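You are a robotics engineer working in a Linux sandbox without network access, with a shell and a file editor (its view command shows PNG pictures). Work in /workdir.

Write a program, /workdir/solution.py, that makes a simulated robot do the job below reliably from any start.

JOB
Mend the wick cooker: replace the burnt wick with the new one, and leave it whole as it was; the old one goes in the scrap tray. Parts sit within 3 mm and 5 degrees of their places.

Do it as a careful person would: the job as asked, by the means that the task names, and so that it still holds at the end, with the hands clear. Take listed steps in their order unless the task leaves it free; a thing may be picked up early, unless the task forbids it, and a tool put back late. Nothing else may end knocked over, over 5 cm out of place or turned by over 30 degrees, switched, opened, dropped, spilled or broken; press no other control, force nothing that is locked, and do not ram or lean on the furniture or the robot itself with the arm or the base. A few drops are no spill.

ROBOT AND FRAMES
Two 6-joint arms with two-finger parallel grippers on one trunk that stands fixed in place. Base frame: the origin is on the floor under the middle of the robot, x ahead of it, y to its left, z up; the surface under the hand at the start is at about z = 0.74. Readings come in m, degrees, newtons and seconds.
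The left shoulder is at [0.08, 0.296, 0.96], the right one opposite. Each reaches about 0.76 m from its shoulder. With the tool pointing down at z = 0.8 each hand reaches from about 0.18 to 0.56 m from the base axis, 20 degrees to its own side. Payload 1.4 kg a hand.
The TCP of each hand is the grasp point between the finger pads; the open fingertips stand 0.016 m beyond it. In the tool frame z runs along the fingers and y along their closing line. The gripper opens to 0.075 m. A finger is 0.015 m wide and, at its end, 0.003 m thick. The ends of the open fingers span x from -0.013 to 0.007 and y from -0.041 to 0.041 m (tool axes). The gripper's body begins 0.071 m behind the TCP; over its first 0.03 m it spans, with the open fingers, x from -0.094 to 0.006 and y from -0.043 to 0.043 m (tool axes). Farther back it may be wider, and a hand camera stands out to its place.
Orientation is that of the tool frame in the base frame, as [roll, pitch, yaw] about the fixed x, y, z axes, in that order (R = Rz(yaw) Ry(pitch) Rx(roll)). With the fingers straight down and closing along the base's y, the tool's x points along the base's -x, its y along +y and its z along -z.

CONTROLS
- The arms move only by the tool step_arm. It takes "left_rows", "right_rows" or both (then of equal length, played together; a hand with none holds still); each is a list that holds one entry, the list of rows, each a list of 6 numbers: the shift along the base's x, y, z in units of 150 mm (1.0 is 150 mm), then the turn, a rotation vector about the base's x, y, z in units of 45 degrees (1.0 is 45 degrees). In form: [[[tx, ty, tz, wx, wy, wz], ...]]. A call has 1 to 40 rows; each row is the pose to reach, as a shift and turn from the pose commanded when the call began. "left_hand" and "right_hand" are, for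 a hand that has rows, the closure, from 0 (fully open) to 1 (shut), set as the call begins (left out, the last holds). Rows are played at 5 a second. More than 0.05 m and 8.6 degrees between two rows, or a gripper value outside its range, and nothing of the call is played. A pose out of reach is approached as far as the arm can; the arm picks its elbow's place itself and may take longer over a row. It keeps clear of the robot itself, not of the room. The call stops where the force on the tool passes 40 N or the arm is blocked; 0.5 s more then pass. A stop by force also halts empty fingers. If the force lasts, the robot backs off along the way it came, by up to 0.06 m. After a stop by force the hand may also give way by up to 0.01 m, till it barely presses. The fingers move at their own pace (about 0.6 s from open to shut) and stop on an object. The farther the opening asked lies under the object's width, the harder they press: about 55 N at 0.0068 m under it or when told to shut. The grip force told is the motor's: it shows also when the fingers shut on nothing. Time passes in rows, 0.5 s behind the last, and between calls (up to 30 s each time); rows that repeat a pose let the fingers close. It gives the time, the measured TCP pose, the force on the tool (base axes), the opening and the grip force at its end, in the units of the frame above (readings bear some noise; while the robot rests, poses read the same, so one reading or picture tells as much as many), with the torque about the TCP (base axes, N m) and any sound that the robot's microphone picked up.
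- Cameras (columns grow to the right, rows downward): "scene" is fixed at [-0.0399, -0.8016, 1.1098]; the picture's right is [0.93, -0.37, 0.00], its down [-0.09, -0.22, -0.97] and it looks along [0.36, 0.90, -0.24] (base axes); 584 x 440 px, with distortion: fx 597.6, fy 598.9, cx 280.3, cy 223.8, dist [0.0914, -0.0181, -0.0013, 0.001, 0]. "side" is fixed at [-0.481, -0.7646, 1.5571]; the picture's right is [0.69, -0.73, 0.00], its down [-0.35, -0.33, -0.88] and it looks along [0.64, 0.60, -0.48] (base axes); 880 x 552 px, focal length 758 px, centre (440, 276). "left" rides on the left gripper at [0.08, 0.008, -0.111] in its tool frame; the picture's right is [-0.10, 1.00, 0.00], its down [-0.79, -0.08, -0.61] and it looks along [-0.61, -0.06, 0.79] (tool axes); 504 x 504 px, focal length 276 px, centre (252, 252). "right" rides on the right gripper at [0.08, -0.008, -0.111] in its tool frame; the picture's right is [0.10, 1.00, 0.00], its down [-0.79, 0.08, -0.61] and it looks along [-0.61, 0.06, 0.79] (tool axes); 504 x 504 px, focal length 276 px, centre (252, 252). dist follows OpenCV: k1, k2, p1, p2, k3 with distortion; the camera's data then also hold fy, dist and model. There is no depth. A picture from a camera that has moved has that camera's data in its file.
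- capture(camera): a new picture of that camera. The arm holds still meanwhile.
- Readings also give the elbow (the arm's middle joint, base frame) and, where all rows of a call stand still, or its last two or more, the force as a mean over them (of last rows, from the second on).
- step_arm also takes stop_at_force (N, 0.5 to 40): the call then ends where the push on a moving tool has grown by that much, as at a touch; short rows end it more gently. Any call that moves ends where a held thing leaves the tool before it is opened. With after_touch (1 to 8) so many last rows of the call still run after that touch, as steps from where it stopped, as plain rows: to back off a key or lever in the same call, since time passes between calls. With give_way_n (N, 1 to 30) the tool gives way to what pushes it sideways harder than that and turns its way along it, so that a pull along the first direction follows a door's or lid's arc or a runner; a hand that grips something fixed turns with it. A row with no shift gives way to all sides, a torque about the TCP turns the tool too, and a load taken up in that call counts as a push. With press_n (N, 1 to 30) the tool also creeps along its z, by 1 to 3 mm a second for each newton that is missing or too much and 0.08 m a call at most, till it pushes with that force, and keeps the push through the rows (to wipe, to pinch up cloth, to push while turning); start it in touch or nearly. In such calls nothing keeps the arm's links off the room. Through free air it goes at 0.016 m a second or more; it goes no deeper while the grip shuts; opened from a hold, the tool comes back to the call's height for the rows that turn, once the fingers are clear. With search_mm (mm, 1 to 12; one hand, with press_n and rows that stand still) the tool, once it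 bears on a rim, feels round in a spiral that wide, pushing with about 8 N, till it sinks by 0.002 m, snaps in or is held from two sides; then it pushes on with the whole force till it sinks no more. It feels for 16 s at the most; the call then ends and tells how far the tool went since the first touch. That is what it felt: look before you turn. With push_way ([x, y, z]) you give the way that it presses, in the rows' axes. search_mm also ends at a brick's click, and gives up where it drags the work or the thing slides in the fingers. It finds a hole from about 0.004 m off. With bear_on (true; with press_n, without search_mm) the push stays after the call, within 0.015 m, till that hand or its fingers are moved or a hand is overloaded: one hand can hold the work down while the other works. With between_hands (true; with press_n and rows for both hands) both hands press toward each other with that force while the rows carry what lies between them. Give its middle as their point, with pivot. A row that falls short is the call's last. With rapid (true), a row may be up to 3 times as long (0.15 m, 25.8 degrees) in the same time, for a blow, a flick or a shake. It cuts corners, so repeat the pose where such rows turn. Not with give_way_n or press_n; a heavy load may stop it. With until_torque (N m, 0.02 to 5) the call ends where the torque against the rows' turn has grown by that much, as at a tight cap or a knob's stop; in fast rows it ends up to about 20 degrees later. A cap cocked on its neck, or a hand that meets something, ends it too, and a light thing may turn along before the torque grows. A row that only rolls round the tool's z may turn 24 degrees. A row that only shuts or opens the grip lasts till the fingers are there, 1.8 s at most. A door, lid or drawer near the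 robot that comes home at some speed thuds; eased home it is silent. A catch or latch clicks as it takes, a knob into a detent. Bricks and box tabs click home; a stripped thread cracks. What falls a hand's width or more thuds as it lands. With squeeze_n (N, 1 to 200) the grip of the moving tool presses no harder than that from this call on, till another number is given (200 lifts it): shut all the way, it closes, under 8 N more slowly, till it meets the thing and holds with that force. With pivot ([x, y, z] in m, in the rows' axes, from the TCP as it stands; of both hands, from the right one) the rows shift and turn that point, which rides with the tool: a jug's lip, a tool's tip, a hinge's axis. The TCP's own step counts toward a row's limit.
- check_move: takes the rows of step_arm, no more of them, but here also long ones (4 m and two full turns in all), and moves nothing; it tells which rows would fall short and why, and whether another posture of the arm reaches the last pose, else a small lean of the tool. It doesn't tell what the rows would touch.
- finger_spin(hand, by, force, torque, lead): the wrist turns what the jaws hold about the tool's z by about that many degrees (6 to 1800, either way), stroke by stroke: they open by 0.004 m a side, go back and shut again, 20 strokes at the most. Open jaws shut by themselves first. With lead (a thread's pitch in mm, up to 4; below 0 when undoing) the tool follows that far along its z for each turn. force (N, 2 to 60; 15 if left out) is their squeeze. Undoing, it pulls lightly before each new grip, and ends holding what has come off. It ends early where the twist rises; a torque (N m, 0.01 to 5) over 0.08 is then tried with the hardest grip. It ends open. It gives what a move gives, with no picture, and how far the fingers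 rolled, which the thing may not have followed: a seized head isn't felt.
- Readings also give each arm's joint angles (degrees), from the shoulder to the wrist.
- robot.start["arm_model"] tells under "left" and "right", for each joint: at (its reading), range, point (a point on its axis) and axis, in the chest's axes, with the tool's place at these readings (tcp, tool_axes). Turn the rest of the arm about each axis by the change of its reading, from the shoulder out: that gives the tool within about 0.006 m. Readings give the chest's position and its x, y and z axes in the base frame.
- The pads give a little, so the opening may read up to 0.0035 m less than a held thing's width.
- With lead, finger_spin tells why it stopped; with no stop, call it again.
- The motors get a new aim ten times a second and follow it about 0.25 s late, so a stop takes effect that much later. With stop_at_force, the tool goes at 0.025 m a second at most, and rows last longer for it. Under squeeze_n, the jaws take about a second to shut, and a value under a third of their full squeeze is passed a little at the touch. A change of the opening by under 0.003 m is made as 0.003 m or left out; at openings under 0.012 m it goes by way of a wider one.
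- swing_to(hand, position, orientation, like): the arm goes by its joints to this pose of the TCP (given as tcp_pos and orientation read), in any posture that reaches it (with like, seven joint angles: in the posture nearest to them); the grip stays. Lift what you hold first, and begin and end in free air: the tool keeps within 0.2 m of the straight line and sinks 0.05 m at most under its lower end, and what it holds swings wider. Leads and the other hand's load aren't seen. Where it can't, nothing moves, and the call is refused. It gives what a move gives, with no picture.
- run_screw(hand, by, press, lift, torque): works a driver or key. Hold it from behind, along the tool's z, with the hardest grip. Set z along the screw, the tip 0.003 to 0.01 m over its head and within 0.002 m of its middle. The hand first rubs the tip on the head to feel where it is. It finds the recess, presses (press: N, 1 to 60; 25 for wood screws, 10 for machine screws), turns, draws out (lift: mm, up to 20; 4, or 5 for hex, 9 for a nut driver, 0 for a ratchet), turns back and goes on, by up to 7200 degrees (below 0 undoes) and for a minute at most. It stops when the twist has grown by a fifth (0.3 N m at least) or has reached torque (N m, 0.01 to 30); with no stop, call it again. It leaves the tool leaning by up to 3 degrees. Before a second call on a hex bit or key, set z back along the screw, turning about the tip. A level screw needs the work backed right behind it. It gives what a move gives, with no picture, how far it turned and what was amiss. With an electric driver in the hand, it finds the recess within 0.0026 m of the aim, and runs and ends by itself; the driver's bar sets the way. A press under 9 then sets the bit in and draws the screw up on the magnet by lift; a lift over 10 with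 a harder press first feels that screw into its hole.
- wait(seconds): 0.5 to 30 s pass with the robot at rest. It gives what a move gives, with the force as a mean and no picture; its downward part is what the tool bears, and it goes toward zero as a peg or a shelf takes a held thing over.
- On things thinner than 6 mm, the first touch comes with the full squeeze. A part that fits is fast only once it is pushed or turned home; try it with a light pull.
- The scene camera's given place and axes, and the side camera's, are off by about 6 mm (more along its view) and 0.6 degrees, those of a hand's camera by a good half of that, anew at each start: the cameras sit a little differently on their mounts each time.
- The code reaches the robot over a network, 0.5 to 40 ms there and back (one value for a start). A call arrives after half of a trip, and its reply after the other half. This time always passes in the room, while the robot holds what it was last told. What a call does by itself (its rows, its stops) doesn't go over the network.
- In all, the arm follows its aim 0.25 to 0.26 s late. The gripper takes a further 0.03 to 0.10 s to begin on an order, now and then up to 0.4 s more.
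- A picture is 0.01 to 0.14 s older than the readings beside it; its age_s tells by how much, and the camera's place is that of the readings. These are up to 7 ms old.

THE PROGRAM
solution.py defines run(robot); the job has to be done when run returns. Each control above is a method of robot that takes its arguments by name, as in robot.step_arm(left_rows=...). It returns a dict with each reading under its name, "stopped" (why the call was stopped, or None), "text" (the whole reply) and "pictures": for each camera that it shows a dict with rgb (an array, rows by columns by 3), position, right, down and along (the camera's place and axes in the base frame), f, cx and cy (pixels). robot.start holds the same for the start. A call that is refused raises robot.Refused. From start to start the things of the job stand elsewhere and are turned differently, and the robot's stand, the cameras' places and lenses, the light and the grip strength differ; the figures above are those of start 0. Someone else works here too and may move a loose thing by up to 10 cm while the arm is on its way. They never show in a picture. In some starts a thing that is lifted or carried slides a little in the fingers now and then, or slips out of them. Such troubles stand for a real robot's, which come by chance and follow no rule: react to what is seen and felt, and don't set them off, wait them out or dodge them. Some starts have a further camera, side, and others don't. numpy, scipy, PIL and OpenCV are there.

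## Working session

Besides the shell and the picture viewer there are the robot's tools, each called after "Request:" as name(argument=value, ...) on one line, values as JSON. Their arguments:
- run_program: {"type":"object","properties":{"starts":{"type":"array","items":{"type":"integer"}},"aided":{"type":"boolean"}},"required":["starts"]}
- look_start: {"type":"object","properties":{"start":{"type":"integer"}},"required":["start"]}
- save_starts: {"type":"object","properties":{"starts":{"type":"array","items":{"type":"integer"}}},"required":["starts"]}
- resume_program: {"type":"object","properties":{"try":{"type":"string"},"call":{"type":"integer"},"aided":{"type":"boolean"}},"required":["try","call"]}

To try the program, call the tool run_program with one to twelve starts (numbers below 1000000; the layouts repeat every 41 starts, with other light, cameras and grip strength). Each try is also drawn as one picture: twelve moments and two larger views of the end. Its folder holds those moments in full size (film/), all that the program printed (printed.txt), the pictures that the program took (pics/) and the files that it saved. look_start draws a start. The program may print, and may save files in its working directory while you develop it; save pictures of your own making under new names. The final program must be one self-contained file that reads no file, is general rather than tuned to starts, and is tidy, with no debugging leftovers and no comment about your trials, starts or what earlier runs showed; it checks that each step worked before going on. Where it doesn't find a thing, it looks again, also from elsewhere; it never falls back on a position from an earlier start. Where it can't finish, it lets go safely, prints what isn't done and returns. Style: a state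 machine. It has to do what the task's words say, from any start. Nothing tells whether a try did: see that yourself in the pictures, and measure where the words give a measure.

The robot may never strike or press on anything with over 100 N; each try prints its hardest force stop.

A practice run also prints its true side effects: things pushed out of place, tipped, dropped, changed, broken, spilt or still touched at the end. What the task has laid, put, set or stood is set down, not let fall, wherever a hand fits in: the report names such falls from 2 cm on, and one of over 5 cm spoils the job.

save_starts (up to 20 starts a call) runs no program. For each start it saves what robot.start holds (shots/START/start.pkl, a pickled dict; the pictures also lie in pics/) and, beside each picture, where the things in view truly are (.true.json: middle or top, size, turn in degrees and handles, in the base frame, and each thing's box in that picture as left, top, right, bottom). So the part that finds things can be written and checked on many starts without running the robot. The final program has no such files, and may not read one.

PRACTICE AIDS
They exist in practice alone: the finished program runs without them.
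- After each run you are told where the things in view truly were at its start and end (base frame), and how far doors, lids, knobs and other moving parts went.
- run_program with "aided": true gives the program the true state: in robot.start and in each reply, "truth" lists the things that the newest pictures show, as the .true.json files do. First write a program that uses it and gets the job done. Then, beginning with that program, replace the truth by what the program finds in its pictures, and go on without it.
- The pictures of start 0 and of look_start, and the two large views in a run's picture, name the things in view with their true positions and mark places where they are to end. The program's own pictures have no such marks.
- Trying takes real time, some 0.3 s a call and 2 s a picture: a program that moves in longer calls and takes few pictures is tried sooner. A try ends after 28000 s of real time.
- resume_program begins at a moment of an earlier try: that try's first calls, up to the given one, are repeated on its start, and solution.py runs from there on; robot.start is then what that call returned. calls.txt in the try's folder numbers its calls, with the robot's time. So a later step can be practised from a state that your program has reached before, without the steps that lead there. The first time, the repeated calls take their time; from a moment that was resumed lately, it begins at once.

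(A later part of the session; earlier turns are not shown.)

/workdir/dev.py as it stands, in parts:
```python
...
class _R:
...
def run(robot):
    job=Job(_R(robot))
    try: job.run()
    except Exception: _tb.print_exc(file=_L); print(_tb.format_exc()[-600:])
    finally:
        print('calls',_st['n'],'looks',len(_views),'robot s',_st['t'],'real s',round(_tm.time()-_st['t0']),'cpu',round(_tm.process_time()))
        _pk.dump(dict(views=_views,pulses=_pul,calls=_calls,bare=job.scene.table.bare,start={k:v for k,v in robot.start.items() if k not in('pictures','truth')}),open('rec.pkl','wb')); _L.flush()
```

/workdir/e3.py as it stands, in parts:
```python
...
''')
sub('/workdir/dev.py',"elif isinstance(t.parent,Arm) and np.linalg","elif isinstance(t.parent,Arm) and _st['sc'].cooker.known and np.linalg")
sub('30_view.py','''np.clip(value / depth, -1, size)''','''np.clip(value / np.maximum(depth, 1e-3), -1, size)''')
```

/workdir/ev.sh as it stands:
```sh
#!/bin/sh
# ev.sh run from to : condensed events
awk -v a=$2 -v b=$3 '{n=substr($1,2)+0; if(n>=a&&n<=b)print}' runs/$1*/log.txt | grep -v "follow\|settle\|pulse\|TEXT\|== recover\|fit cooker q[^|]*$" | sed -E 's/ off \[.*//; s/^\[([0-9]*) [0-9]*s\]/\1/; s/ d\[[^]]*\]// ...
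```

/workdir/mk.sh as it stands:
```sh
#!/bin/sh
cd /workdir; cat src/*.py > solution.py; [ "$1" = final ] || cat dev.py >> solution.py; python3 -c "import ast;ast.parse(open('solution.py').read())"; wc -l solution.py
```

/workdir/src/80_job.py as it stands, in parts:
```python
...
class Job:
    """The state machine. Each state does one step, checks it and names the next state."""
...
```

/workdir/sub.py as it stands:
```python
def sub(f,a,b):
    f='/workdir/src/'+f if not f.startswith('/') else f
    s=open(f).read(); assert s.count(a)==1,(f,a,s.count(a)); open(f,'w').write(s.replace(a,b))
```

Request:
run_program(starts=[294,295,296,297,298,299,300,301,302,303,304,305])

```text
start 294: the program ran to its end; ended at 1 s after 1 calls; force stops 0; side effects: none; picture: runs/022_start294/film.png
truly, at the start (base frame, m): wick cooker middle [0.475, 0.11, 0.816], turned -25.0 degrees; new wick middle [0.578, -0.254, 0.765], turned 68.0 degrees; burner chimney middle [0.478, 0.117, 0.844], turned -25.0 degrees; pan support middle [0.478, 0.118, 0.897], turned -25.0 degrees; burnt wick middle [0.478, 0.117, 0.82], turned -25.0 degrees; stove scrap top [0.4, -0.23, 0.744], turned -90.0 degrees; scrap tray middle [0.4, -0.23, 0.754], turned -90.0 degrees
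truly, at the end (base frame, m): wick cooker middle [0.475, 0.11, 0.816], turned -25.0 degrees; new wick middle [0.578, -0.254, 0.765], turned 68.0 degrees; burner chimney middle [0.478, 0.117, 0.844], turned -25.0 degrees; pan support middle [0.478, 0.118, 0.897], turned -25.0 degrees; burnt wick middle [0.478, 0.117, 0.82], turned -25.0 degrees; stove scrap top [0.4, -0.23, 0.744], turned -90.0 degrees; scrap tray middle [0.4, -0.23, 0.754], turned -90.0 degrees
n.py", line 927, in anchor
    self.read(self.robot.swing_to(hand=self.side, position=position, orientation=orientation, like=angles))
              ~~~~~~~~~~~~~~~~~~~^^^^^^^^^^^^^^^^^^^^^^^^^^^^^^^^^^^^^^^^^^^^^^^^^^^^^^^^^^^^^^^^^^^^^^^^^
  File "solution.py", line 2234, in g
    if n!='capture': _calls.append((_st['n'],k,{a:b for a,b in r.items() if a!='pictures'},[(p.name,p.parent.side) for p in _st['sc'].parts if isinstance(p.parent,Arm)]))
                                                                                                                            ~~~^^^^^^
KeyError: 'sc'

calls 1 looks 0 robot s 0.8 real s 1 cpu 0

start 295: the program ran to its end; ended at 1 s after 1 calls; force stops 0; side effects: none; picture: runs/022_start295/film.png
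truly, at the start (base frame, m): wick cooker middle [0.389, 0.145, 0.816], turned -45.0 degrees; new wick middle [0.497, -0.065, 0.765], turned -139.0 degrees; burner chimney middle [0.394, 0.15, 0.844], turned -45.0 degrees; pan support middle [0.395, 0.15, 0.897], turned -45.0 degrees; burnt wick middle [0.394, 0.15, 0.82], turned -45.0 degrees; stove scrap top [0.35, -0.13, 0.744], turned -90.0 degrees; scrap tray middle [0.35, -0.13, 0.754], turned -90.0 degrees
truly, at the end (base frame, m): wick cooker middle [0.389, 0.145, 0.816], turned -45.0 degrees; new wick middle [0.497, -0.065, 0.765], turned -139.0 degrees; burner chimney middle [0.394, 0.15, 0.844], turned -45.0 degrees; pan support middle [0.395, 0.15, 0.897], turned -45.0 degrees; burnt wick middle [0.394, 0.15, 0.82], turned -45.0 degrees; stove scrap top [0.35, -0.13, 0.744], turned -90.0 degrees; scrap tray middle [0.35, -0.13, 0.754], turned -90.0 degrees
n.py", line 927, in anchor
    self.read(self.robot.swing_to(hand=self.side, position=position, orientation=orientation, like=angles))
              ~~~~~~~~~~~~~~~~~~~^^^^^^^^^^^^^^^^^^^^^^^^^^^^^^^^^^^^^^^^^^^^^^^^^^^^^^^^^^^^^^^^^^^^^^^^^
  File "solution.py", line 2234, in g
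    if n!='capture': _calls.append((_st['n'],k,{a:b for a,b in r.items() if a!='pictures'},[(p.name,p.parent.side) for p in _st['sc'].parts if isinstance(p.parent,Arm)]))
                                                                                                                            ~~~^^^^^^
KeyError: 'sc'

calls 1 looks 0 robot s 0.8 real s 1 cpu 0

start 296: the program ran to its end; ended at 1 s after 1 calls; force stops 0; side effects: none; picture: runs/022_start296/film.png
truly, at the start (base frame, m): wick cooker middle [0.516, 0.184, 0.816], turned -61.0 degrees; new wick middle [0.612, -0.068, 0.765], turned -132.0 degrees; burner chimney middle [0.522, 0.187, 0.844], turned -61.0 degrees; pan support middle [0.523, 0.188, 0.897], turned -61.0 degrees; burnt wick middle [0.522, 0.187, 0.82], turned -61.0 degrees; stove scrap top [0.4, -0.18, 0.744], turned -90.0 degrees; scrap tray middle [0.4, -0.18, 0.754], turned -90.0 degrees
truly, at the end (base frame, m): wick cooker middle [0.516, 0.184, 0.816], turned -61.0 degrees; new wick middle [0.612, -0.068, 0.765], turned -132.0 degrees; burner chimney middle [0.522, 0.187, 0.844], turned -61.0 degrees; pan support middle [0.523, 0.188, 0.897], turned -61.0 degrees; burnt wick middle [0.522, 0.187, 0.82], turned -61.0 degrees; stove scrap top [0.4, -0.18, 0.744], turned -90.0 degrees; scrap tray middle [0.4, -0.18, 0.754], turned -90.0 degrees
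n.py", line 927, in anchor
    self.read(self.robot.swing_to(hand=self.side, position=position, orientation=orientation, like=angles))
              ~~~~~~~~~~~~~~~~~~~^^^^^^^^^^^^^^^^^^^^^^^^^^^^^^^^^^^^^^^^^^^^^^^^^^^^^^^^^^^^^^^^^^^^^^^^^
  File "solution.py", line 2234, in g
    if n!='capture': _calls.append((_st['n'],k,{a:b for a,b in r.items() if a!='pictures'},[(p.name,p.parent.side) for p in _st['sc'].parts if isinstance(p.parent,Arm)]))
                                                                                                                            ~~~^^^^^^
KeyError: 'sc'

calls 1 looks 0 robot s 0.8 real s 0 cpu 0

start 297: the program ran to its end; ended at 1 s after 1 calls; force stops 0; side effects: none; picture: runs/022_start297/film.png
truly, at the start (base frame, m): wick cooker middle [0.463, 0.133, 0.816], turned -81.0 degrees; new wick middle [0.566, -0.241, 0.765], turned 167.0 degrees; burner chimney middle [0.471, 0.134, 0.844], turned -81.0 degrees; pan support middle [0.472, 0.135, 0.897], turned -81.0 degrees; burnt wick middle [0.471, 0.134, 0.82], turned -81.0 degrees; stove scrap top [0.4, -0.18, 0.744], turned -90.0 degrees; scrap tray middle [0.4, -0.18, 0.754], turned -90.0 degrees
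truly, at the end (base frame, m): wick cooker middle [0.463, 0.133, 0.816], turned -81.0 degrees; new wick middle [0.566, -0.241, 0.765], turned 167.0 degrees; burner chimney middle [0.471, 0.134, 0.844], turned -81.0 degrees; pan support middle [0.472, 0.135, 0.897], turned -81.0 degrees; burnt wick middle [0.471, 0.134, 0.82], turned -81.0 degrees; stove scrap top [0.4, -0.18, 0.744], turned -90.0 degrees; scrap tray middle [0.4, -0.18, 0.754], turned -90.0 degrees
n.py", line 927, in anchor
    self.read(self.robot.swing_to(hand=self.side, position=position, orientation=orientation, like=angles))
              ~~~~~~~~~~~~~~~~~~~^^^^^^^^^^^^^^^^^^^^^^^^^^^^^^^^^^^^^^^^^^^^^^^^^^^^^^^^^^^^^^^^^^^^^^^^^
  File "solution.py", line 2234, in g
    if n!='capture': _calls.append((_st['n'],k,{a:b for a,b in r.items() if a!='pictures'},[(p.name,p.parent.side) for p in _st['sc'].parts if isinstance(p.parent,Arm)]))
                                                                                                                            ~~~^^^^^^
KeyError: 'sc'

calls 1 looks 0 robot s 0.8 real s 1 cpu 0

start 298: the program ran to its end; ended at 1 s after 1 calls; force stops 0; side effects: none; picture: runs/022_start298/film.png
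truly, at the start (base frame, m): wick cooker middle [0.472, 0.288, 0.816], turned -49.0 degrees; new wick middle [0.582, 0.042, 0.765], turned -7.0 degrees; burner chimney middle [0.478, 0.293, 0.844], turned -49.0 degrees; pan support middle [0.479, 0.293, 0.897], turned -49.0 degrees; burnt wick middle [0.478, 0.293, 0.82], turned -49.0 degrees; stove scrap top [0.4, -0.03, 0.744], turned -90.0 degrees; scrap tray middle [0.4, -0.03, 0.754], turned -90.0 degrees
truly, at the end (base frame, m): wick cooker middle [0.472, 0.288, 0.816], turned -49.0 degrees; new wick middle [0.582, 0.042, 0.765], turned -7.0 degrees; burner chimney middle [0.478, 0.293, 0.844], turned -49.0 degrees; pan support middle [0.479, 0.293, 0.897], turned -49.0 degrees; burnt wick middle [0.478, 0.293, 0.82], turned -49.0 degrees; stove scrap top [0.4, -0.03, 0.744], turned -90.0 degrees; scrap tray middle [0.4, -0.03, 0.754], turned -90.0 degrees
n.py", line 927, in anchor
    self.read(self.robot.swing_to(hand=self.side, position=position, orientation=orientation, like=angles))
              ~~~~~~~~~~~~~~~~~~~^^^^^^^^^^^^^^^^^^^^^^^^^^^^^^^^^^^^^^^^^^^^^^^^^^^^^^^^^^^^^^^^^^^^^^^^^
  File "solution.py", line 2234, in g
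    if n!='capture': _calls.append((_st['n'],k,{a:b for a,b in r.items() if a!='pictures'},[(p.name,p.parent.side) for p in _st['sc'].parts if isinstance(p.parent,Arm)]))
                                                                                                                            ~~~^^^^^^
KeyError: 'sc'

calls 1 looks 0 robot s 0.8 real s 0 cpu 0

start 299: the program ran to its end; ended at 1 s after 1 calls; force stops 0; side effects: none; picture: runs/022_start299/film.png
truly, at the start (base frame, m): wick cooker middle [0.407, 0.172, 0.816], turned -60.0 degrees; new wick middle [0.478, -0.166, 0.765], turned 84.0 degrees; burner chimney middle [0.413, 0.176, 0.844], turned -60.0 degrees; pan support middle [0.414, 0.176, 0.897], turned -60.0 degrees; burnt wick middle [0.413, 0.176, 0.82], turned -60.0 degrees; stove scrap top [0.3, -0.23, 0.744], turned -90.0 degrees; scrap tray middle [0.3, -0.23, 0.754], turned -90.0 degrees
truly, at the end (base frame, m): wick cooker middle [0.407, 0.172, 0.816], turned -60.0 degrees; new wick middle [0.478, -0.166, 0.765], turned 84.0 degrees; burner chimney middle [0.413, 0.176, 0.844], turned -60.0 degrees; pan support middle [0.414, 0.176, 0.897], turned -60.0 degrees; burnt wick middle [0.413, 0.176, 0.82], turned -60.0 degrees; stove scrap top [0.3, -0.23, 0.744], turned -90.0 degrees; scrap tray middle [0.3, -0.23, 0.754], turned -90.0 degrees
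n.py", line 927, in anchor
    self.read(self.robot.swing_to(hand=self.side, position=position, orientation=orientation, like=angles))
              ~~~~~~~~~~~~~~~~~~~^^^^^^^^^^^^^^^^^^^^^^^^^^^^^^^^^^^^^^^^^^^^^^^^^^^^^^^^^^^^^^^^^^^^^^^^^
  File "solution.py", line 2234, in g
    if n!='capture': _calls.append((_st['n'],k,{a:b for a,b in r.items() if a!='pictures'},[(p.name,p.parent.side) for p in _st['sc'].parts if isinstance(p.parent,Arm)]))
                                                                                                                            ~~~^^^^^^
KeyError: 'sc'

calls 1 looks 0 robot s 0.8 real s 1 cpu 0

start 300: the program ran to its end; ended at 1 s after 1 calls; force stops 0; side effects: none; picture: runs/022_start300/film.png
truly, at the start (base frame, m): wick cooker middle [0.448, 0.225, 0.816], turned -92.0 degrees; new wick middle [0.643, 0.173, 0.765], turned -159.0 degrees; burner chimney middle [0.455, 0.225, 0.844], turned -92.0 degrees; pan support middle [0.456, 0.225, 0.897], turned -92.0 degrees; burnt wick middle [0.455, 0.225, 0.82], turned -92.0 degrees; stove scrap top [0.4, -0.03, 0.744], turned -90.0 degrees; scrap tray middle [0.4, -0.03, 0.754], turned -90.0 degrees
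truly, at the end (base frame, m): wick cooker middle [0.448, 0.225, 0.816], turned -92.0 degrees; new wick middle [0.643, 0.173, 0.765], turned -159.0 degrees; burner chimney middle [0.455, 0.225, 0.844], turned -92.0 degrees; pan support middle [0.456, 0.225, 0.897], turned -92.0 degrees; burnt wick middle [0.455, 0.225, 0.82], turned -92.0 degrees; stove scrap top [0.4, -0.03, 0.744], turned -90.0 degrees; scrap tray middle [0.4, -0.03, 0.754], turned -90.0 degrees
n.py", line 927, in anchor
    self.read(self.robot.swing_to(hand=self.side, position=position, orientation=orientation, like=angles))
              ~~~~~~~~~~~~~~~~~~~^^^^^^^^^^^^^^^^^^^^^^^^^^^^^^^^^^^^^^^^^^^^^^^^^^^^^^^^^^^^^^^^^^^^^^^^^
  File "solution.py", line 2234, in g
    if n!='capture': _calls.append((_st['n'],k,{a:b for a,b in r.items() if a!='pictures'},[(p.name,p.parent.side) for p in _st['sc'].parts if isinstance(p.parent,Arm)]))
                                                                                                                            ~~~^^^^^^
KeyError: 'sc'

calls 1 looks 0 robot s 0.8 real s 0 cpu 0

start 301: the program ran to its end; ended at 1 s after 1 calls; force stops 0; side effects: none; picture: runs/022_start301/film.png
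truly, at the start (base frame, m): wick cooker middle [0.392, 0.158, 0.816], turned -104.0 degrees; new wick middle [0.331, -0.025, 0.765], turned -21.0 degrees; burner chimney middle [0.399, 0.156, 0.844], turned -104.0 degrees; pan support middle [0.4, 0.156, 0.897], turned -104.0 degrees; burnt wick middle [0.399, 0.156, 0.82], turned -104.0 degrees; stove scrap top [0.25, -0.23, 0.744], turned -90.0 degrees; scrap tray middle [0.25, -0.23, 0.754], turned -90.0 degrees; cooker leaflet middle [0.669, -0.019, 0.873], turned -93.0 degrees
truly, at the end (base frame, m): wick cooker middle [0.392, 0.158, 0.816], turned -104.0 degrees; new wick middle [0.331, -0.025, 0.765], turned -21.0 degrees; burner chimney middle [0.399, 0.156, 0.844], turned -104.0 degrees; pan support middle [0.4, 0.156, 0.897], turned -104.0 degrees; burnt wick middle [0.399, 0.156, 0.82], turned -104.0 degrees; stove scrap top [0.25, -0.23, 0.744], turned -90.0 degrees; scrap tray middle [0.25, -0.23, 0.754], turned -90.0 degrees; cooker leaflet middle [0.669, -0.019, 0.873], turned -93.0 degrees
n.py", line 927, in anchor
    self.read(self.robot.swing_to(hand=self.side, position=position, orientation=orientation, like=angles))
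              ~~~~~~~~~~~~~~~~~~~^^^^^^^^^^^^^^^^^^^^^^^^^^^^^^^^^^^^^^^^^^^^^^^^^^^^^^^^^^^^^^^^^^^^^^^^^
  File "solution.py", line 2234, in g
    if n!='capture': _calls.append((_st['n'],k,{a:b for a,b in r.items() if a!='pictures'},[(p.name,p.parent.side) for p in _st['sc'].parts if isinstance(p.parent,Arm)]))
                                                                                                                            ~~~^^^^^^
KeyError: 'sc'

calls 1 looks 0 robot s 0.8 real s 1 cpu 0

start 302: the program ran to its end; ended at 1 s after 1 calls; force stops 0; side effects: none; picture: runs/022_start302/film.png
truly, at the start (base frame, m): wick cooker middle [0.475, 0.311, 0.816], turned -106.0 degrees; new wick middle [0.508, 0.018, 0.765], turned 117.0 degrees; burner chimney middle [0.482, 0.309, 0.844], turned -106.0 degrees; pan support middle [0.483, 0.309, 0.897], turned -106.0 degrees; burnt wick middle [0.482, 0.309, 0.82], turned -106.0 degrees; stove scrap top [0.35, -0.08, 0.744], turned -90.0 degrees; scrap tray middle [0.35, -0.08, 0.754], turned -90.0 degrees
truly, at the end (base frame, m): wick cooker middle [0.475, 0.311, 0.816], turned -106.0 degrees; new wick middle [0.508, 0.018, 0.765], turned 117.0 degrees; burner chimney middle [0.482, 0.309, 0.844], turned -106.0 degrees; pan support middle [0.483, 0.309, 0.897], turned -106.0 degrees; burnt wick middle [0.482, 0.309, 0.82], turned -106.0 degrees; stove scrap top [0.35, -0.08, 0.744], turned -90.0 degrees; scrap tray middle [0.35, -0.08, 0.754], turned -90.0 degrees
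n.py", line 927, in anchor
    self.read(self.robot.swing_to(hand=self.side, position=position, orientation=orientation, like=angles))
              ~~~~~~~~~~~~~~~~~~~^^^^^^^^^^^^^^^^^^^^^^^^^^^^^^^^^^^^^^^^^^^^^^^^^^^^^^^^^^^^^^^^^^^^^^^^^
  File "solution.py", line 2234, in g
    if n!='capture': _calls.append((_st['n'],k,{a:b for a,b in r.items() if a!='pictures'},[(p.name,p.parent.side) for p in _st['sc'].parts if isinstance(p.parent,Arm)]))
                                                                                                                            ~~~^^^^^^
KeyError: 'sc'

calls 1 looks 0 robot s 0.8 real s 0 cpu 0

start 303: the program ran to its end; ended at 1 s after 1 calls; force stops 0; side effects: none; picture: runs/022_start303/film.png
truly, at the start (base frame, m): wick cooker middle [0.45, 0.172, 0.816], turned -48.0 degrees; new wick middle [0.58, -0.064, 0.765], turned -40.0 degrees; burner chimney middle [0.456, 0.177, 0.844], turned -48.0 degrees; pan support middle [0.457, 0.178, 0.897], turned -48.0 degrees; burnt wick middle [0.456, 0.177, 0.82], turned -48.0 degrees; stove scrap top [0.35, -0.08, 0.744], turned -90.0 degrees; scrap tray middle [0.35, -0.08, 0.754], turned -90.0 degrees
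truly, at the end (base frame, m): wick cooker middle [0.45, 0.172, 0.816], turned -48.0 degrees; new wick middle [0.58, -0.064, 0.765], turned -40.0 degrees; burner chimney middle [0.456, 0.177, 0.844], turned -48.0 degrees; pan support middle [0.457, 0.178, 0.897], turned -48.0 degrees; burnt wick middle [0.456, 0.177, 0.82], turned -48.0 degrees; stove scrap top [0.35, -0.08, 0.744], turned -90.0 degrees; scrap tray middle [0.35, -0.08, 0.754], turned -90.0 degrees
n.py", line 927, in anchor
    self.read(self.robot.swing_to(hand=self.side, position=position, orientation=orientation, like=angles))
              ~~~~~~~~~~~~~~~~~~~^^^^^^^^^^^^^^^^^^^^^^^^^^^^^^^^^^^^^^^^^^^^^^^^^^^^^^^^^^^^^^^^^^^^^^^^^
  File "solution.py", line 2234, in g
    if n!='capture': _calls.append((_st['n'],k,{a:b for a,b in r.items() if a!='pictures'},[(p.name,p.parent.side) for p in _st['sc'].parts if isinstance(p.parent,Arm)]))
                                                                                                                            ~~~^^^^^^
KeyError: 'sc'

calls 1 looks 0 robot s 0.8 real s 0 cpu 0

start 304: the program ran to its end; ended at 1 s after 1 calls; force stops 0; side effects: none; picture: runs/022_start304/film.png
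truly, at the start (base frame, m): wick cooker middle [0.446, 0.197, 0.816], turned -135.0 degrees; new wick middle [0.478, 0.001, 0.765], turned 30.0 degrees; burner chimney middle [0.451, 0.192, 0.844], turned -135.0 degrees; pan support middle [0.452, 0.192, 0.897], turned -135.0 degrees; burnt wick middle [0.451, 0.192, 0.82], turned -135.0 degrees; stove scrap top [0.35, -0.13, 0.744], turned -90.0 degrees; scrap tray middle [0.35, -0.13, 0.754], turned -90.0 degrees
truly, at the end (base frame, m): wick cooker middle [0.446, 0.197, 0.816], turned -135.0 degrees; new wick middle [0.478, 0.001, 0.765], turned 30.0 degrees; burner chimney middle [0.451, 0.192, 0.844], turned -135.0 degrees; pan support middle [0.452, 0.192, 0.897], turned -135.0 degrees; burnt wick middle [0.451, 0.192, 0.82], turned -135.0 degrees; stove scrap top [0.35, -0.13, 0.744], turned -90.0 degrees; scrap tray middle [0.35, -0.13, 0.754], turned -90.0 degrees
n.py", line 927, in anchor
    self.read(self.robot.swing_to(hand=self.side, position=position, orientation=orientation, like=angles))
              ~~~~~~~~~~~~~~~~~~~^^^^^^^^^^^^^^^^^^^^^^^^^^^^^^^^^^^^^^^^^^^^^^^^^^^^^^^^^^^^^^^^^^^^^^^^^
  File "solution.py", line 2234, in g
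    if n!='capture': _calls.append((_st['n'],k,{a:b for a,b in r.items() if a!='pictures'},[(p.name,p.parent.side) for p in _st['sc'].parts if isinstance(p.parent,Arm)]))
                                                                                                                            ~~~^^^^^^
KeyError: 'sc'

calls 1 looks 0 robot s 0.8 real s 0 cpu 0

start 305: the program ran to its end; ended at 1 s after 1 calls; force stops 0; side effects: none; picture: runs/022_start305/film.png
truly, at the start (base frame, m): wick cooker middle [0.478, 0.19, 0.816], turned -36.0 degrees; new wick middle [0.508, -0.035, 0.765], turned -139.0 degrees; burner chimney middle [0.482, 0.196, 0.844], turned -36.0 degrees; pan support middle [0.483, 0.197, 0.897], turned -36.0 degrees; burnt wick middle [0.482, 0.196, 0.82], turned -36.0 degrees; stove scrap top [0.4, -0.18, 0.744], turned -90.0 degrees; scrap tray middle [0.4, -0.18, 0.754], turned -90.0 degrees
truly, at the end (base frame, m): wick cooker middle [0.478, 0.19, 0.816], turned -36.0 degrees; new wick middle [0.508, -0.035, 0.765], turned -139.0 degrees; burner chimney middle [0.482, 0.196, 0.844], turned -36.0 degrees; pan support middle [0.483, 0.197, 0.897], turned -36.0 degrees; burnt wick middle [0.482, 0.196, 0.82], turned -36.0 degrees; stove scrap top [0.4, -0.18, 0.744], turned -90.0 degrees; scrap tray middle [0.4, -0.18, 0.754], turned -90.0 degrees
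n.py", line 927, in anchor
    self.read(self.robot.swing_to(hand=self.side, position=position, orientation=orientation, like=angles))
              ~~~~~~~~~~~~~~~~~~~^^^^^^^^^^^^^^^^^^^^^^^^^^^^^^^^^^^^^^^^^^^^^^^^^^^^^^^^^^^^^^^^^^^^^^^^^
  File "solution.py", line 2234, in g
    if n!='capture': _calls.append((_st['n'],k,{a:b for a,b in r.items() if a!='pictures'},[(p.name,p.parent.side) for p in _st['sc'].parts if isinstance(p.parent,Arm)]))
                                                                                                                            ~~~^^^^^^
KeyError: 'sc'

calls 1 looks 0 robot s 0.8 real s 1 cpu 0
```

```bash
cd /workdir && python3 - <<'EOF'
from sub import sub
sub('/workdir/dev.py',"    job=Job(_R(robot))\n","    job=Job(_R(robot)); _st['sc']=job.scene\n")
EOF
./mk.sh; rm -rf runs/022_*
```

```text
2245 solution.py
```

Request:
run_program(starts=[294])

```text
start 294: the program ran to its end; ended at 428 s after 232 calls; force stops 0; side effects: none; picture: runs/023_start294/film.png
truly, at the start (base frame, m): wick cooker middle [0.475, 0.11, 0.816], turned -25.0 degrees; new wick middle [0.578, -0.254, 0.765], turned 68.0 degrees; burner chimney middle [0.478, 0.117, 0.844], turned -25.0 degrees; pan support middle [0.478, 0.118, 0.897], turned -25.0 degrees; burnt wick middle [0.478, 0.117, 0.82], turned -25.0 degrees; stove scrap top [0.4, -0.23, 0.744], turned -90.0 degrees; scrap tray middle [0.4, -0.23, 0.754], turned -90.0 degrees
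truly, at the end (base frame, m): wick cooker middle [0.475, 0.11, 0.816], turned -25.0 degrees; new wick middle [0.478, 0.117, 0.82], turned 67.0 degrees; burner chimney middle [0.477, 0.117, 0.844], turned -25.0 degrees; pan support middle [0.477, 0.118, 0.897], turned -25.0 degrees; burnt wick middle [0.403, -0.23, 0.769], turned -39.0 degrees; stove scrap top [0.4, -0.23, 0.744], turned -90.0 degrees; scrap tray middle [0.4, -0.23, 0.754], turned -90.0 degrees
The cooker has its new wick and is whole again; the burnt wick is in the scrap tray.
calls 232 looks 75 robot s 427.8 real s 396 cpu 38
```

Request:
run_program(starts=[295,296,297,298,299,300,301,302,303,304,305,306])

```text
start 295: the program ran to its end; ended at 388 s after 223 calls; force stops 0; side effects: none; picture: runs/024_start295/film.png
truly, at the start (base frame, m): wick cooker middle [0.389, 0.145, 0.816], turned -45.0 degrees; new wick middle [0.497, -0.065, 0.765], turned -139.0 degrees; burner chimney middle [0.394, 0.15, 0.844], turned -45.0 degrees; pan support middle [0.395, 0.15, 0.897], turned -45.0 degrees; burnt wick middle [0.394, 0.15, 0.82], turned -45.0 degrees; stove scrap top [0.35, -0.13, 0.744], turned -90.0 degrees; scrap tray middle [0.35, -0.13, 0.754], turned -90.0 degrees
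truly, at the end (base frame, m): wick cooker middle [0.389, 0.145, 0.816], turned -45.0 degrees; new wick middle [0.394, 0.151, 0.82], turned -144.0 degrees; burner chimney middle [0.393, 0.151, 0.844], turned -45.0 degrees; pan support middle [0.394, 0.15, 0.897], turned -45.0 degrees; burnt wick middle [0.349, -0.13, 0.769], turned -56.0 degrees; stove scrap top [0.35, -0.13, 0.744], turned -90.0 degrees
The cooker has its new wick and is whole again; the burnt wick is in the scrap tray.
calls 223 looks 74 robot s 388.2 real s 437 cpu 43

start 296: the program ran to its end; ended at 532 s after 293 calls; force stops 0; side effects: none; picture: runs/024_start296/film.png
truly, at the start (base frame, m): wick cooker middle [0.516, 0.184, 0.816], turned -61.0 degrees; new wick middle [0.612, -0.068, 0.765], turned -132.0 degrees; burner chimney middle [0.522, 0.187, 0.844], turned -61.0 degrees; pan support middle [0.523, 0.188, 0.897], turned -61.0 degrees; burnt wick middle [0.522, 0.187, 0.82], turned -61.0 degrees; stove scrap top [0.4, -0.18, 0.744], turned -90.0 degrees; scrap tray middle [0.4, -0.18, 0.754], turned -90.0 degrees
truly, at the end (base frame, m): wick cooker middle [0.516, 0.184, 0.816], turned -61.0 degrees; new wick middle [0.522, 0.187, 0.82], turned -76.0 degrees; burner chimney middle [0.522, 0.188, 0.844], turned -61.0 degrees; pan support middle [0.523, 0.187, 0.897], turned -61.0 degrees; burnt wick middle [0.403, -0.181, 0.769], turned -121.0 degrees; stove scrap top [0.4, -0.18, 0.744], turned -90.0 degrees
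take: the new wick isn't where it was
The cooker has its new wick and is whole again; the burnt wick is in the scrap tray.
calls 293 looks 90 robot s 532.1 real s 553 cpu 51

start 297: the program ran to its end; ended at 502 s after 292 calls; force stops 0; side effects: none; picture: runs/024_start297/film.png
truly, at the start (base frame, m): wick cooker middle [0.463, 0.133, 0.816], turned -81.0 degrees; new wick middle [0.566, -0.241, 0.765], turned 167.0 degrees; burner chimney middle [0.471, 0.134, 0.844], turned -81.0 degrees; pan support middle [0.472, 0.135, 0.897], turned -81.0 degrees; burnt wick middle [0.471, 0.134, 0.82], turned -81.0 degrees; stove scrap top [0.4, -0.18, 0.744], turned -90.0 degrees; scrap tray middle [0.4, -0.18, 0.754], turned -90.0 degrees
truly, at the end (base frame, m): wick cooker middle [0.463, 0.133, 0.816], turned -81.0 degrees; new wick middle [0.47, 0.135, 0.82], turned -130.0 degrees; burner chimney middle [0.47, 0.135, 0.844], turned -81.0 degrees; pan support middle [0.471, 0.134, 0.897], turned -81.0 degrees; burnt wick middle [0.397, -0.183, 0.769], turned -106.0 degrees; stove scrap top [0.4, -0.18, 0.744], turned -90.0 degrees
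set_down: the left arm stopped in row 30 (left hand): the held thing left the tool; the commanded pose is now the measured one
take: the chimney isn't where it was
The cooker has its new wick and is whole again; the burnt wick is in the scrap tray.
calls 292 looks 88 robot s 501.7 real s 527 cpu 38

start 298: the program ran to its end; ended at 394 s after 234 calls; force stops 0; side effects: none; picture: runs/024_start298/film.png
truly, at the start (base frame, m): wick cooker middle [0.472, 0.288, 0.816], turned -49.0 degrees; new wick middle [0.582, 0.042, 0.765], turned -7.0 degrees; burner chimney middle [0.478, 0.293, 0.844], turned -49.0 degrees; pan support middle [0.479, 0.293, 0.897], turned -49.0 degrees; burnt wick middle [0.478, 0.293, 0.82], turned -49.0 degrees; stove scrap top [0.4, -0.03, 0.744], turned -90.0 degrees; scrap tray middle [0.4, -0.03, 0.754], turned -90.0 degrees
truly, at the end (base frame, m): wick cooker middle [0.472, 0.288, 0.816], turned -49.0 degrees; new wick middle [0.477, 0.293, 0.82], turned 18.0 degrees; burner chimney middle [0.477, 0.293, 0.844], turned -50.0 degrees; pan support middle [0.478, 0.293, 0.897], turned -49.0 degrees; burnt wick middle [0.399, -0.029, 0.769], turned -93.0 degrees; stove scrap top [0.4, -0.03, 0.744], turned -90.0 degrees
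take: the pan support has been moved
The cooker has its new wick and is whole again; the burnt wick is in the scrap tray.
calls 234 looks 72 robot s 394.0 real s 437 cpu 29

start 299: the program ran to its end; ended at 592 s after 323 calls; force stops 0; side effects: none; picture: runs/024_start299/film.png
truly, at the start (base frame, m): wick cooker middle [0.407, 0.172, 0.816], turned -60.0 degrees; new wick middle [0.478, -0.166, 0.765], turned 84.0 degrees; burner chimney middle [0.413, 0.176, 0.844], turned -60.0 degrees; pan support middle [0.414, 0.176, 0.897], turned -60.0 degrees; burnt wick middle [0.413, 0.176, 0.82], turned -60.0 degrees; stove scrap top [0.3, -0.23, 0.744], turned -90.0 degrees; scrap tray middle [0.3, -0.23, 0.754], turned -90.0 degrees
truly, at the end (base frame, m): wick cooker middle [0.407, 0.172, 0.816], turned -60.0 degrees; new wick middle [0.414, 0.175, 0.82], turned 150.0 degrees; burner chimney middle [0.413, 0.177, 0.844], turned -60.0 degrees; pan support middle [0.413, 0.176, 0.897], turned -60.0 degrees; burnt wick middle [0.299, -0.229, 0.769], turned -124.0 degrees; stove scrap top [0.3, -0.23, 0.744], turned -90.0 degrees; scrap tray middle [0.3, -0.23, 0.754], turned -90.0 degrees
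take: the left arm stopped in row 8 (left hand): the held thing left the tool; the commanded pose is now the measured one
take: the right arm stopped in row 9 (right hand): the held thing left the tool; the commanded pose is now the measured one
take: the new wick isn't where it was
The cooker has its new wick and is whole again; the burnt wick is in the scrap tray.
calls 323 looks 95 robot s 591.6 real s 605 cpu 53

start 300: the program ran to its end; ended at 419 s after 233 calls; force stops 0; side effects: none; picture: runs/024_start300/film.png
truly, at the start (base frame, m): wick cooker middle [0.448, 0.225, 0.816], turned -92.0 degrees; new wick middle [0.643, 0.173, 0.765], turned -159.0 degrees; burner chimney middle [0.455, 0.225, 0.844], turned -92.0 degrees; pan support middle [0.456, 0.225, 0.897], turned -92.0 degrees; burnt wick middle [0.455, 0.225, 0.82], turned -92.0 degrees; stove scrap top [0.4, -0.03, 0.744], turned -90.0 degrees; scrap tray middle [0.4, -0.03, 0.754], turned -90.0 degrees
truly, at the end (base frame, m): wick cooker middle [0.448, 0.225, 0.816], turned -92.0 degrees; new wick middle [0.456, 0.224, 0.82], turned 121.0 degrees; burner chimney middle [0.456, 0.225, 0.844], turned -92.0 degrees; pan support middle [0.456, 0.224, 0.897], turned -92.0 degrees; burnt wick middle [0.402, -0.03, 0.769], turned -105.0 degrees; stove scrap top [0.4, -0.03, 0.744], turned -90.0 degrees
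fit: the left arm stopped in row 7 (left hand): the held thing left the tool; the commanded pose is now the measured one
The cooker has its new wick and is whole again; the burnt wick is in the scrap tray.
calls 233 looks 77 robot s 418.6 real s 455 cpu 31

start 301: the program ran to its end; ended at 361 s after 211 calls; force stops 0; side effects: none; picture: runs/024_start301/film.png
truly, at the start (base frame, m): wick cooker middle [0.392, 0.158, 0.816], turned -104.0 degrees; new wick middle [0.331, -0.025, 0.765], turned -21.0 degrees; burner chimney middle [0.399, 0.156, 0.844], turned -104.0 degrees; pan support middle [0.4, 0.156, 0.897], turned -104.0 degrees; burnt wick middle [0.399, 0.156, 0.82], turned -104.0 degrees; stove scrap top [0.25, -0.23, 0.744], turned -90.0 degrees; scrap tray middle [0.25, -0.23, 0.754], turned -90.0 degrees; cooker leaflet middle [0.669, -0.019, 0.873], turned -93.0 degrees
truly, at the end (base frame, m): wick cooker middle [0.392, 0.158, 0.816], turned -104.0 degrees; new wick middle [0.399, 0.157, 0.82], turned -14.0 degrees; burner chimney middle [0.399, 0.157, 0.844], turned -103.0 degrees; pan support middle [0.4, 0.156, 0.897], turned -103.0 degrees; burnt wick middle [0.25, -0.23, 0.769], turned -130.0 degrees; stove scrap top [0.25, -0.23, 0.744], turned -90.0 degrees; scrap tray middle [0.25, -0.23, 0.754], turned -90.0 degrees
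The cooker has its new wick and is whole again; the burnt wick is in the scrap tray.
calls 211 looks 69 robot s 360.8 real s 409 cpu 28

start 302: the program ran to its end; ended at 387 s after 233 calls; force stops 0; side effects: none; picture: runs/024_start302/film.png
truly, at the start (base frame, m): wick cooker middle [0.475, 0.311, 0.816], turned -106.0 degrees; new wick middle [0.508, 0.018, 0.765], turned 117.0 degrees; burner chimney middle [0.482, 0.309, 0.844], turned -106.0 degrees; pan support middle [0.483, 0.309, 0.897], turned -106.0 degrees; burnt wick middle [0.482, 0.309, 0.82], turned -106.0 degrees; stove scrap top [0.35, -0.08, 0.744], turned -90.0 degrees; scrap tray middle [0.35, -0.08, 0.754], turned -90.0 degrees
truly, at the end (base frame, m): wick cooker middle [0.475, 0.311, 0.816], turned -106.0 degrees; new wick middle [0.481, 0.309, 0.82], turned 148.0 degrees; burner chimney middle [0.481, 0.309, 0.844], turned -106.0 degrees; pan support middle [0.483, 0.309, 0.897], turned -106.0 degrees; burnt wick middle [0.349, -0.077, 0.769], turned -158.0 degrees; stove scrap top [0.35, -0.08, 0.744], turned -90.0 degrees
The cooker has its new wick and is whole again; the burnt wick is in the scrap tray.
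calls 233 looks 71 robot s 387.1 real s 431 cpu 28

start 303: the program ran to its end; ended at 412 s after 231 calls; force stops 0; side effects: none; picture: runs/024_start303/film.png
truly, at the start (base frame, m): wick cooker middle [0.45, 0.172, 0.816], turned -48.0 degrees; new wick middle [0.58, -0.064, 0.765], turned -40.0 degrees; burner chimney middle [0.456, 0.177, 0.844], turned -48.0 degrees; pan support middle [0.457, 0.178, 0.897], turned -48.0 degrees; burnt wick middle [0.456, 0.177, 0.82], turned -48.0 degrees; stove scrap top [0.35, -0.08, 0.744], turned -90.0 degrees; scrap tray middle [0.35, -0.08, 0.754], turned -90.0 degrees
truly, at the end (base frame, m): wick cooker middle [0.45, 0.172, 0.816], turned -48.0 degrees; new wick middle [0.457, 0.177, 0.82], turned 37.0 degrees; burner chimney middle [0.457, 0.177, 0.844], turned -48.0 degrees; pan support middle [0.457, 0.177, 0.897], turned -48.0 degrees; burnt wick middle [0.351, -0.081, 0.769], turned -63.0 degrees; stove scrap top [0.35, -0.08, 0.744], turned -90.0 degrees
The cooker has its new wick and is whole again; the burnt wick is in the scrap tray.
calls 231 looks 77 robot s 411.6 real s 463 cpu 30

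start 304: the program ran to its end; ended at 367 s after 214 calls; force stops 0; side effects: none; picture: runs/024_start304/film.png
truly, at the start (base frame, m): wick cooker middle [0.446, 0.197, 0.816], turned -135.0 degrees; new wick middle [0.478, 0.001, 0.765], turned 30.0 degrees; burner chimney middle [0.451, 0.192, 0.844], turned -135.0 degrees; pan support middle [0.452, 0.192, 0.897], turned -135.0 degrees; burnt wick middle [0.451, 0.192, 0.82], turned -135.0 degrees; stove scrap top [0.35, -0.13, 0.744], turned -90.0 degrees; scrap tray middle [0.35, -0.13, 0.754], turned -90.0 degrees
truly, at the end (base frame, m): wick cooker middle [0.446, 0.197, 0.816], turned -135.0 degrees; new wick middle [0.451, 0.193, 0.82], turned 50.0 degrees; burner chimney middle [0.451, 0.191, 0.844], turned -135.0 degrees; pan support middle [0.452, 0.192, 0.897], turned -135.0 degrees; burnt wick middle [0.35, -0.13, 0.769], turned -176.0 degrees; stove scrap top [0.35, -0.13, 0.744], turned -90.0 degrees
The cooker has its new wick and is whole again; the burnt wick is in the scrap tray.
calls 214 looks 70 robot s 367.5 real s 405 cpu 26

start 305: the program ran to its end; ended at 371 s after 215 calls; force stops 0; side effects: none; picture: runs/024_start305/film.png
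truly, at the start (base frame, m): wick cooker middle [0.478, 0.19, 0.816], turned -36.0 degrees; new wick middle [0.508, -0.035, 0.765], turned -139.0 degrees; burner chimney middle [0.482, 0.196, 0.844], turned -36.0 degrees; pan support middle [0.483, 0.197, 0.897], turned -36.0 degrees; burnt wick middle [0.482, 0.196, 0.82], turned -36.0 degrees; stove scrap top [0.4, -0.18, 0.744], turned -90.0 degrees; scrap tray middle [0.4, -0.18, 0.754], turned -90.0 degrees
truly, at the end (base frame, m): wick cooker middle [0.478, 0.19, 0.816], turned -36.0 degrees; new wick middle [0.483, 0.196, 0.82], turned -136.0 degrees; burner chimney middle [0.484, 0.196, 0.844], turned -37.0 degrees; pan support middle [0.482, 0.196, 0.897], turned -36.0 degrees; burnt wick middle [0.402, -0.18, 0.769], turned -58.0 degrees; stove scrap top [0.4, -0.18, 0.744], turned -90.0 degrees
take: the pan support isn't where it was
The cooker has its new wick and is whole again; the burnt wick is in the scrap tray.
calls 215 looks 73 robot s 371.2 real s 418 cpu 32

start 306: the program ran to its end; ended at 426 s after 233 calls; force stops 0; side effects: none; picture: runs/024_start306/film.png
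truly, at the start (base frame, m): wick cooker middle [0.416, 0.264, 0.816], turned -53.0 degrees; new wick middle [0.52, 0.023, 0.765], turned 93.0 degrees; burner chimney middle [0.422, 0.268, 0.844], turned -53.0 degrees; pan support middle [0.423, 0.269, 0.897], turned -53.0 degrees; burnt wick middle [0.422, 0.268, 0.82], turned -53.0 degrees; stove scrap top [0.35, -0.03, 0.744], turned -90.0 degrees; scrap tray middle [0.35, -0.03, 0.754], turned -90.0 degrees
truly, at the end (base frame, m): wick cooker middle [0.416, 0.264, 0.816], turned -53.0 degrees; new wick middle [0.422, 0.268, 0.82], turned 139.0 degrees; burner chimney middle [0.422, 0.268, 0.844], turned -53.0 degrees; pan support middle [0.424, 0.269, 0.897], turned -53.0 degrees; burnt wick middle [0.348, -0.031, 0.769], turned -97.0 degrees; stove scrap top [0.35, -0.03, 0.744], turned -90.0 degrees
set_down: the left arm stopped in row 23 (left hand): the held thing left the tool; the commanded pose is now the measured one
fit: the left arm stopped in row 7 (left hand): the held thing left the tool; the commanded pose is now the measured one
The cooker has its new wick and is whole again; the burnt wick is in the scrap tray.
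calls 233 looks 76 robot s 425.8 real s 469 cpu 33
```

```bash
cd /workdir && mkdir -p old/src4 && cp src/*.py old/src4/ && for s in 296 297 298 299 300 305 306; do echo "--- $s"; ./ev.sh 024_start$s 0 2000 130 | grep -B2 -A5 "TROUBLE" | grep -v "^--" | head -34; done
```

```text
--- 296
126 LOOK 40 right [639 -52 777] :fit new wick q0.69 at[649 -46] -0.0
135 LOOK 41 right [640 -50 764] :nofit ['new wick'] [0.23, 0.2, 0.15, 0.14, 0.13, 0]
135 !!TROUBLE the new wick isn't where it was
136 == search new wick
137 LOOK 42 right [640 -50 764] :fit new wick q0.64 at[661 -41] -0.0
142 LOOK 43 right [478 -111 975] :fit new wick q0.65 at[625 -47] -0 z-2 tilt1
142 plan new wick right cost 5 lean 40 swing 0 to table [455 -5 740]
142 == pick right new wick 
--- 297
82 plan burnt wick left cost 1 lean 30 swing 0 to scrap tray [417 -177 744]
82 == set_down left scrap tray 
84 !!TROUBLE the left arm stopped in row 30 (left hand): the held thing left the tool; the commanded pose is now the measured one
85 grip l 0 -> 0.0
86 grip l 0.075 -> 0.0749
88 == search burnt wick
89 LOOK 30 left [469 -74 872] :fit burnt wick q0.79 at[484 -57] -0 z0 tilt0
93 LOOK 31 right [401 -93 986] :fit burnt wick q0.65 at[501 -51] 0 z-4 tilt1
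191 grip l 0.03 -> 0.0304
192 LOOK 60 left [583 295 892] :nofit ['chimney'] [0.09, 0.08, 0.07, 0.06, 0.05, 0.05]
192 !!TROUBLE the chimney isn't where it was
194 == search chimney
195 LOOK 61 left [582 295 932] :fit chimney q0.61 at[589 223] -6.3
195 plan chimney left cost 2 lean 25 swing -40 to cooker [471 137 794]
195 == pick left chimney 
199 grip l 0.03 -> 0.0304
--- 298
181 grip l 0.026 -> 0.0257
182 LOOK 58 left [438 544 820] :fit pan support q0.83 at[460 571] 2.5
182 !!TROUBLE the pan support has been moved
184 plan pan support left cost 0 lean 20 swing -18 to cooker [473 288 879]
184 == pick left pan support 
186 grip l 0.026 -> 0.0257
187 LOOK 59 left [477 578 822] :fit pan support q0.83 at[458 573] 2.6
189 LOOK 60 left [475 580 802] :fit pan support q0.81 at[458 573] 2.7
--- 299
31 grip l 0 -> 0.0066
32 LOOK 12 left [431 169 906] :fit pan support q0.68 REL[-0 0 139] tilt0 turn-0.0
34 !!TROUBLE the left arm stopped in row 8 (left hand): the held thing left the tool; the commanded pose is now the measured one
35 grip l 0 -> 0.0
36 grip l 0.026 -> 0.0261
38 == search pan support
39 LOOK 13 left [437 168 956] :nofit ['cooker'] [0.38, 0.38, 0.38, 0.38, 0.38, 0.38] :fit pan support q0.74 at[416 177] -58 z140 t
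42 LOOK 14 right [344 103 1032] :fit pan support q0.64 at[419 182] -58 z140 tilt0
130 grip r 0 -> 0.0554
131 LOOK 42 right [482 -158 776] :fit new wick q0.75 z0 tilt0.2
133 !!TROUBLE the right arm stopped in row 9 (right hand): the held thing left the tool; the commanded pose is now the measured on
135 grip r 0 -> 0.0
136 grip r 0.075 -> 0.0749
137 == search new wick
138 LOOK 43 right [483 -157 852] :fit new wick q0.81 at[487 -156] 0 z0 tilt0
142 LOOK 44 left [393 -76 964] :fit new wick q0.66 at[488 -160] 0 z-5 tilt1
146 grip r 0.075 -> 0.0749
147 LOOK 45 right [485 -161 823] :nofit ['new wick'] [0.14, 0.02, 0.02, 0.02, 0.02, 0.02]
147 !!TROUBLE the new wick isn't where it was
149 == search new wick
150 LOOK 46 right [486 -161 863] :nofit []
153 LOOK 47 right [411 -178 996] :fit new wick q0.74 at[412 -205] -0 z-0 tilt0
156 LOOK 48 left [334 -111 970] :fit new wick q0.67 at[412 -207] -0 z-3 tilt0
156 plan new wick right cost 1 lean 20 swing 0 to table [395 -65 740]
--- 300
182 plan pan support left cost 0 lean 20 swing 9 to cooker [452 231 879]
182 == seat left 
184 !!TROUBLE the left arm stopped in row 7 (left hand): the held thing left the tool; the commanded pose is now the measured one
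185 grip l 0 -> 0.0
186 grip l 0.026 -> 0.0259
188 == search pan support
189 LOOK 62 left [398 433 886] :fit pan support q0.78 at[414 448] -65 z0 tilt0
193 LOOK 63 right [277 199 968] :fit pan support q0.60 at[413 445] -64 z-1 tilt0
--- 305
170 grip l 0.026 -> 0.026
171 LOOK 57 left [501 447 819] :nofit ['pan support'] [0.06, 0.06, 0.05, 0.05, 0.05, 0.05]
171 !!TROUBLE the pan support isn't where it was
173 == search pan support
174 LOOK 58 left [500 447 856] :nofit []
177 LOOK 59 left [416 412 995] :fit pan support q0.79 at[430 408] -9.0
177 plan pan support left cost 0 lean 20 swing 7 to cooker [476 197 879]
177 == pick left pan support 
--- 306
60 plan chimney left cost 2 lean 20 swing 0 to table [560 430 740]
60 == set_down left 
62 !!TROUBLE the left arm stopped in row 23 (left hand): the held thing left the tool; the commanded pose is now the measured one
63 grip l 0 -> 0.0
64 grip l 0.03 -> 0.03
66 == search chimney
67 LOOK 22 left [517 401 950] :fit chimney q0.65 at[518 431] 33 z0 tilt0
70 LOOK 23 right [356 192 1001] :fit chimney q0.70 at[515 422] -78 z2 tilt1
145 plan chimney left cost 0 lean 21 swing 22 to cooker [429 266 794]
145 == seat left 
147 !!TROUBLE the left arm stopped in row 7 (left hand): the held thing left the tool; the commanded pose is now the measured one
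148 grip l 0 -> 0.0
149 grip l 0.03 -> 0.03
151 == search chimney
152 LOOK 48 left [485 398 965] :fit chimney q0.78 at[525 391] 30 z-0 tilt0
155 LOOK 49 right [387 205 982] :fit chimney q0.68 at[527 395] -87 z-1 tilt0
```

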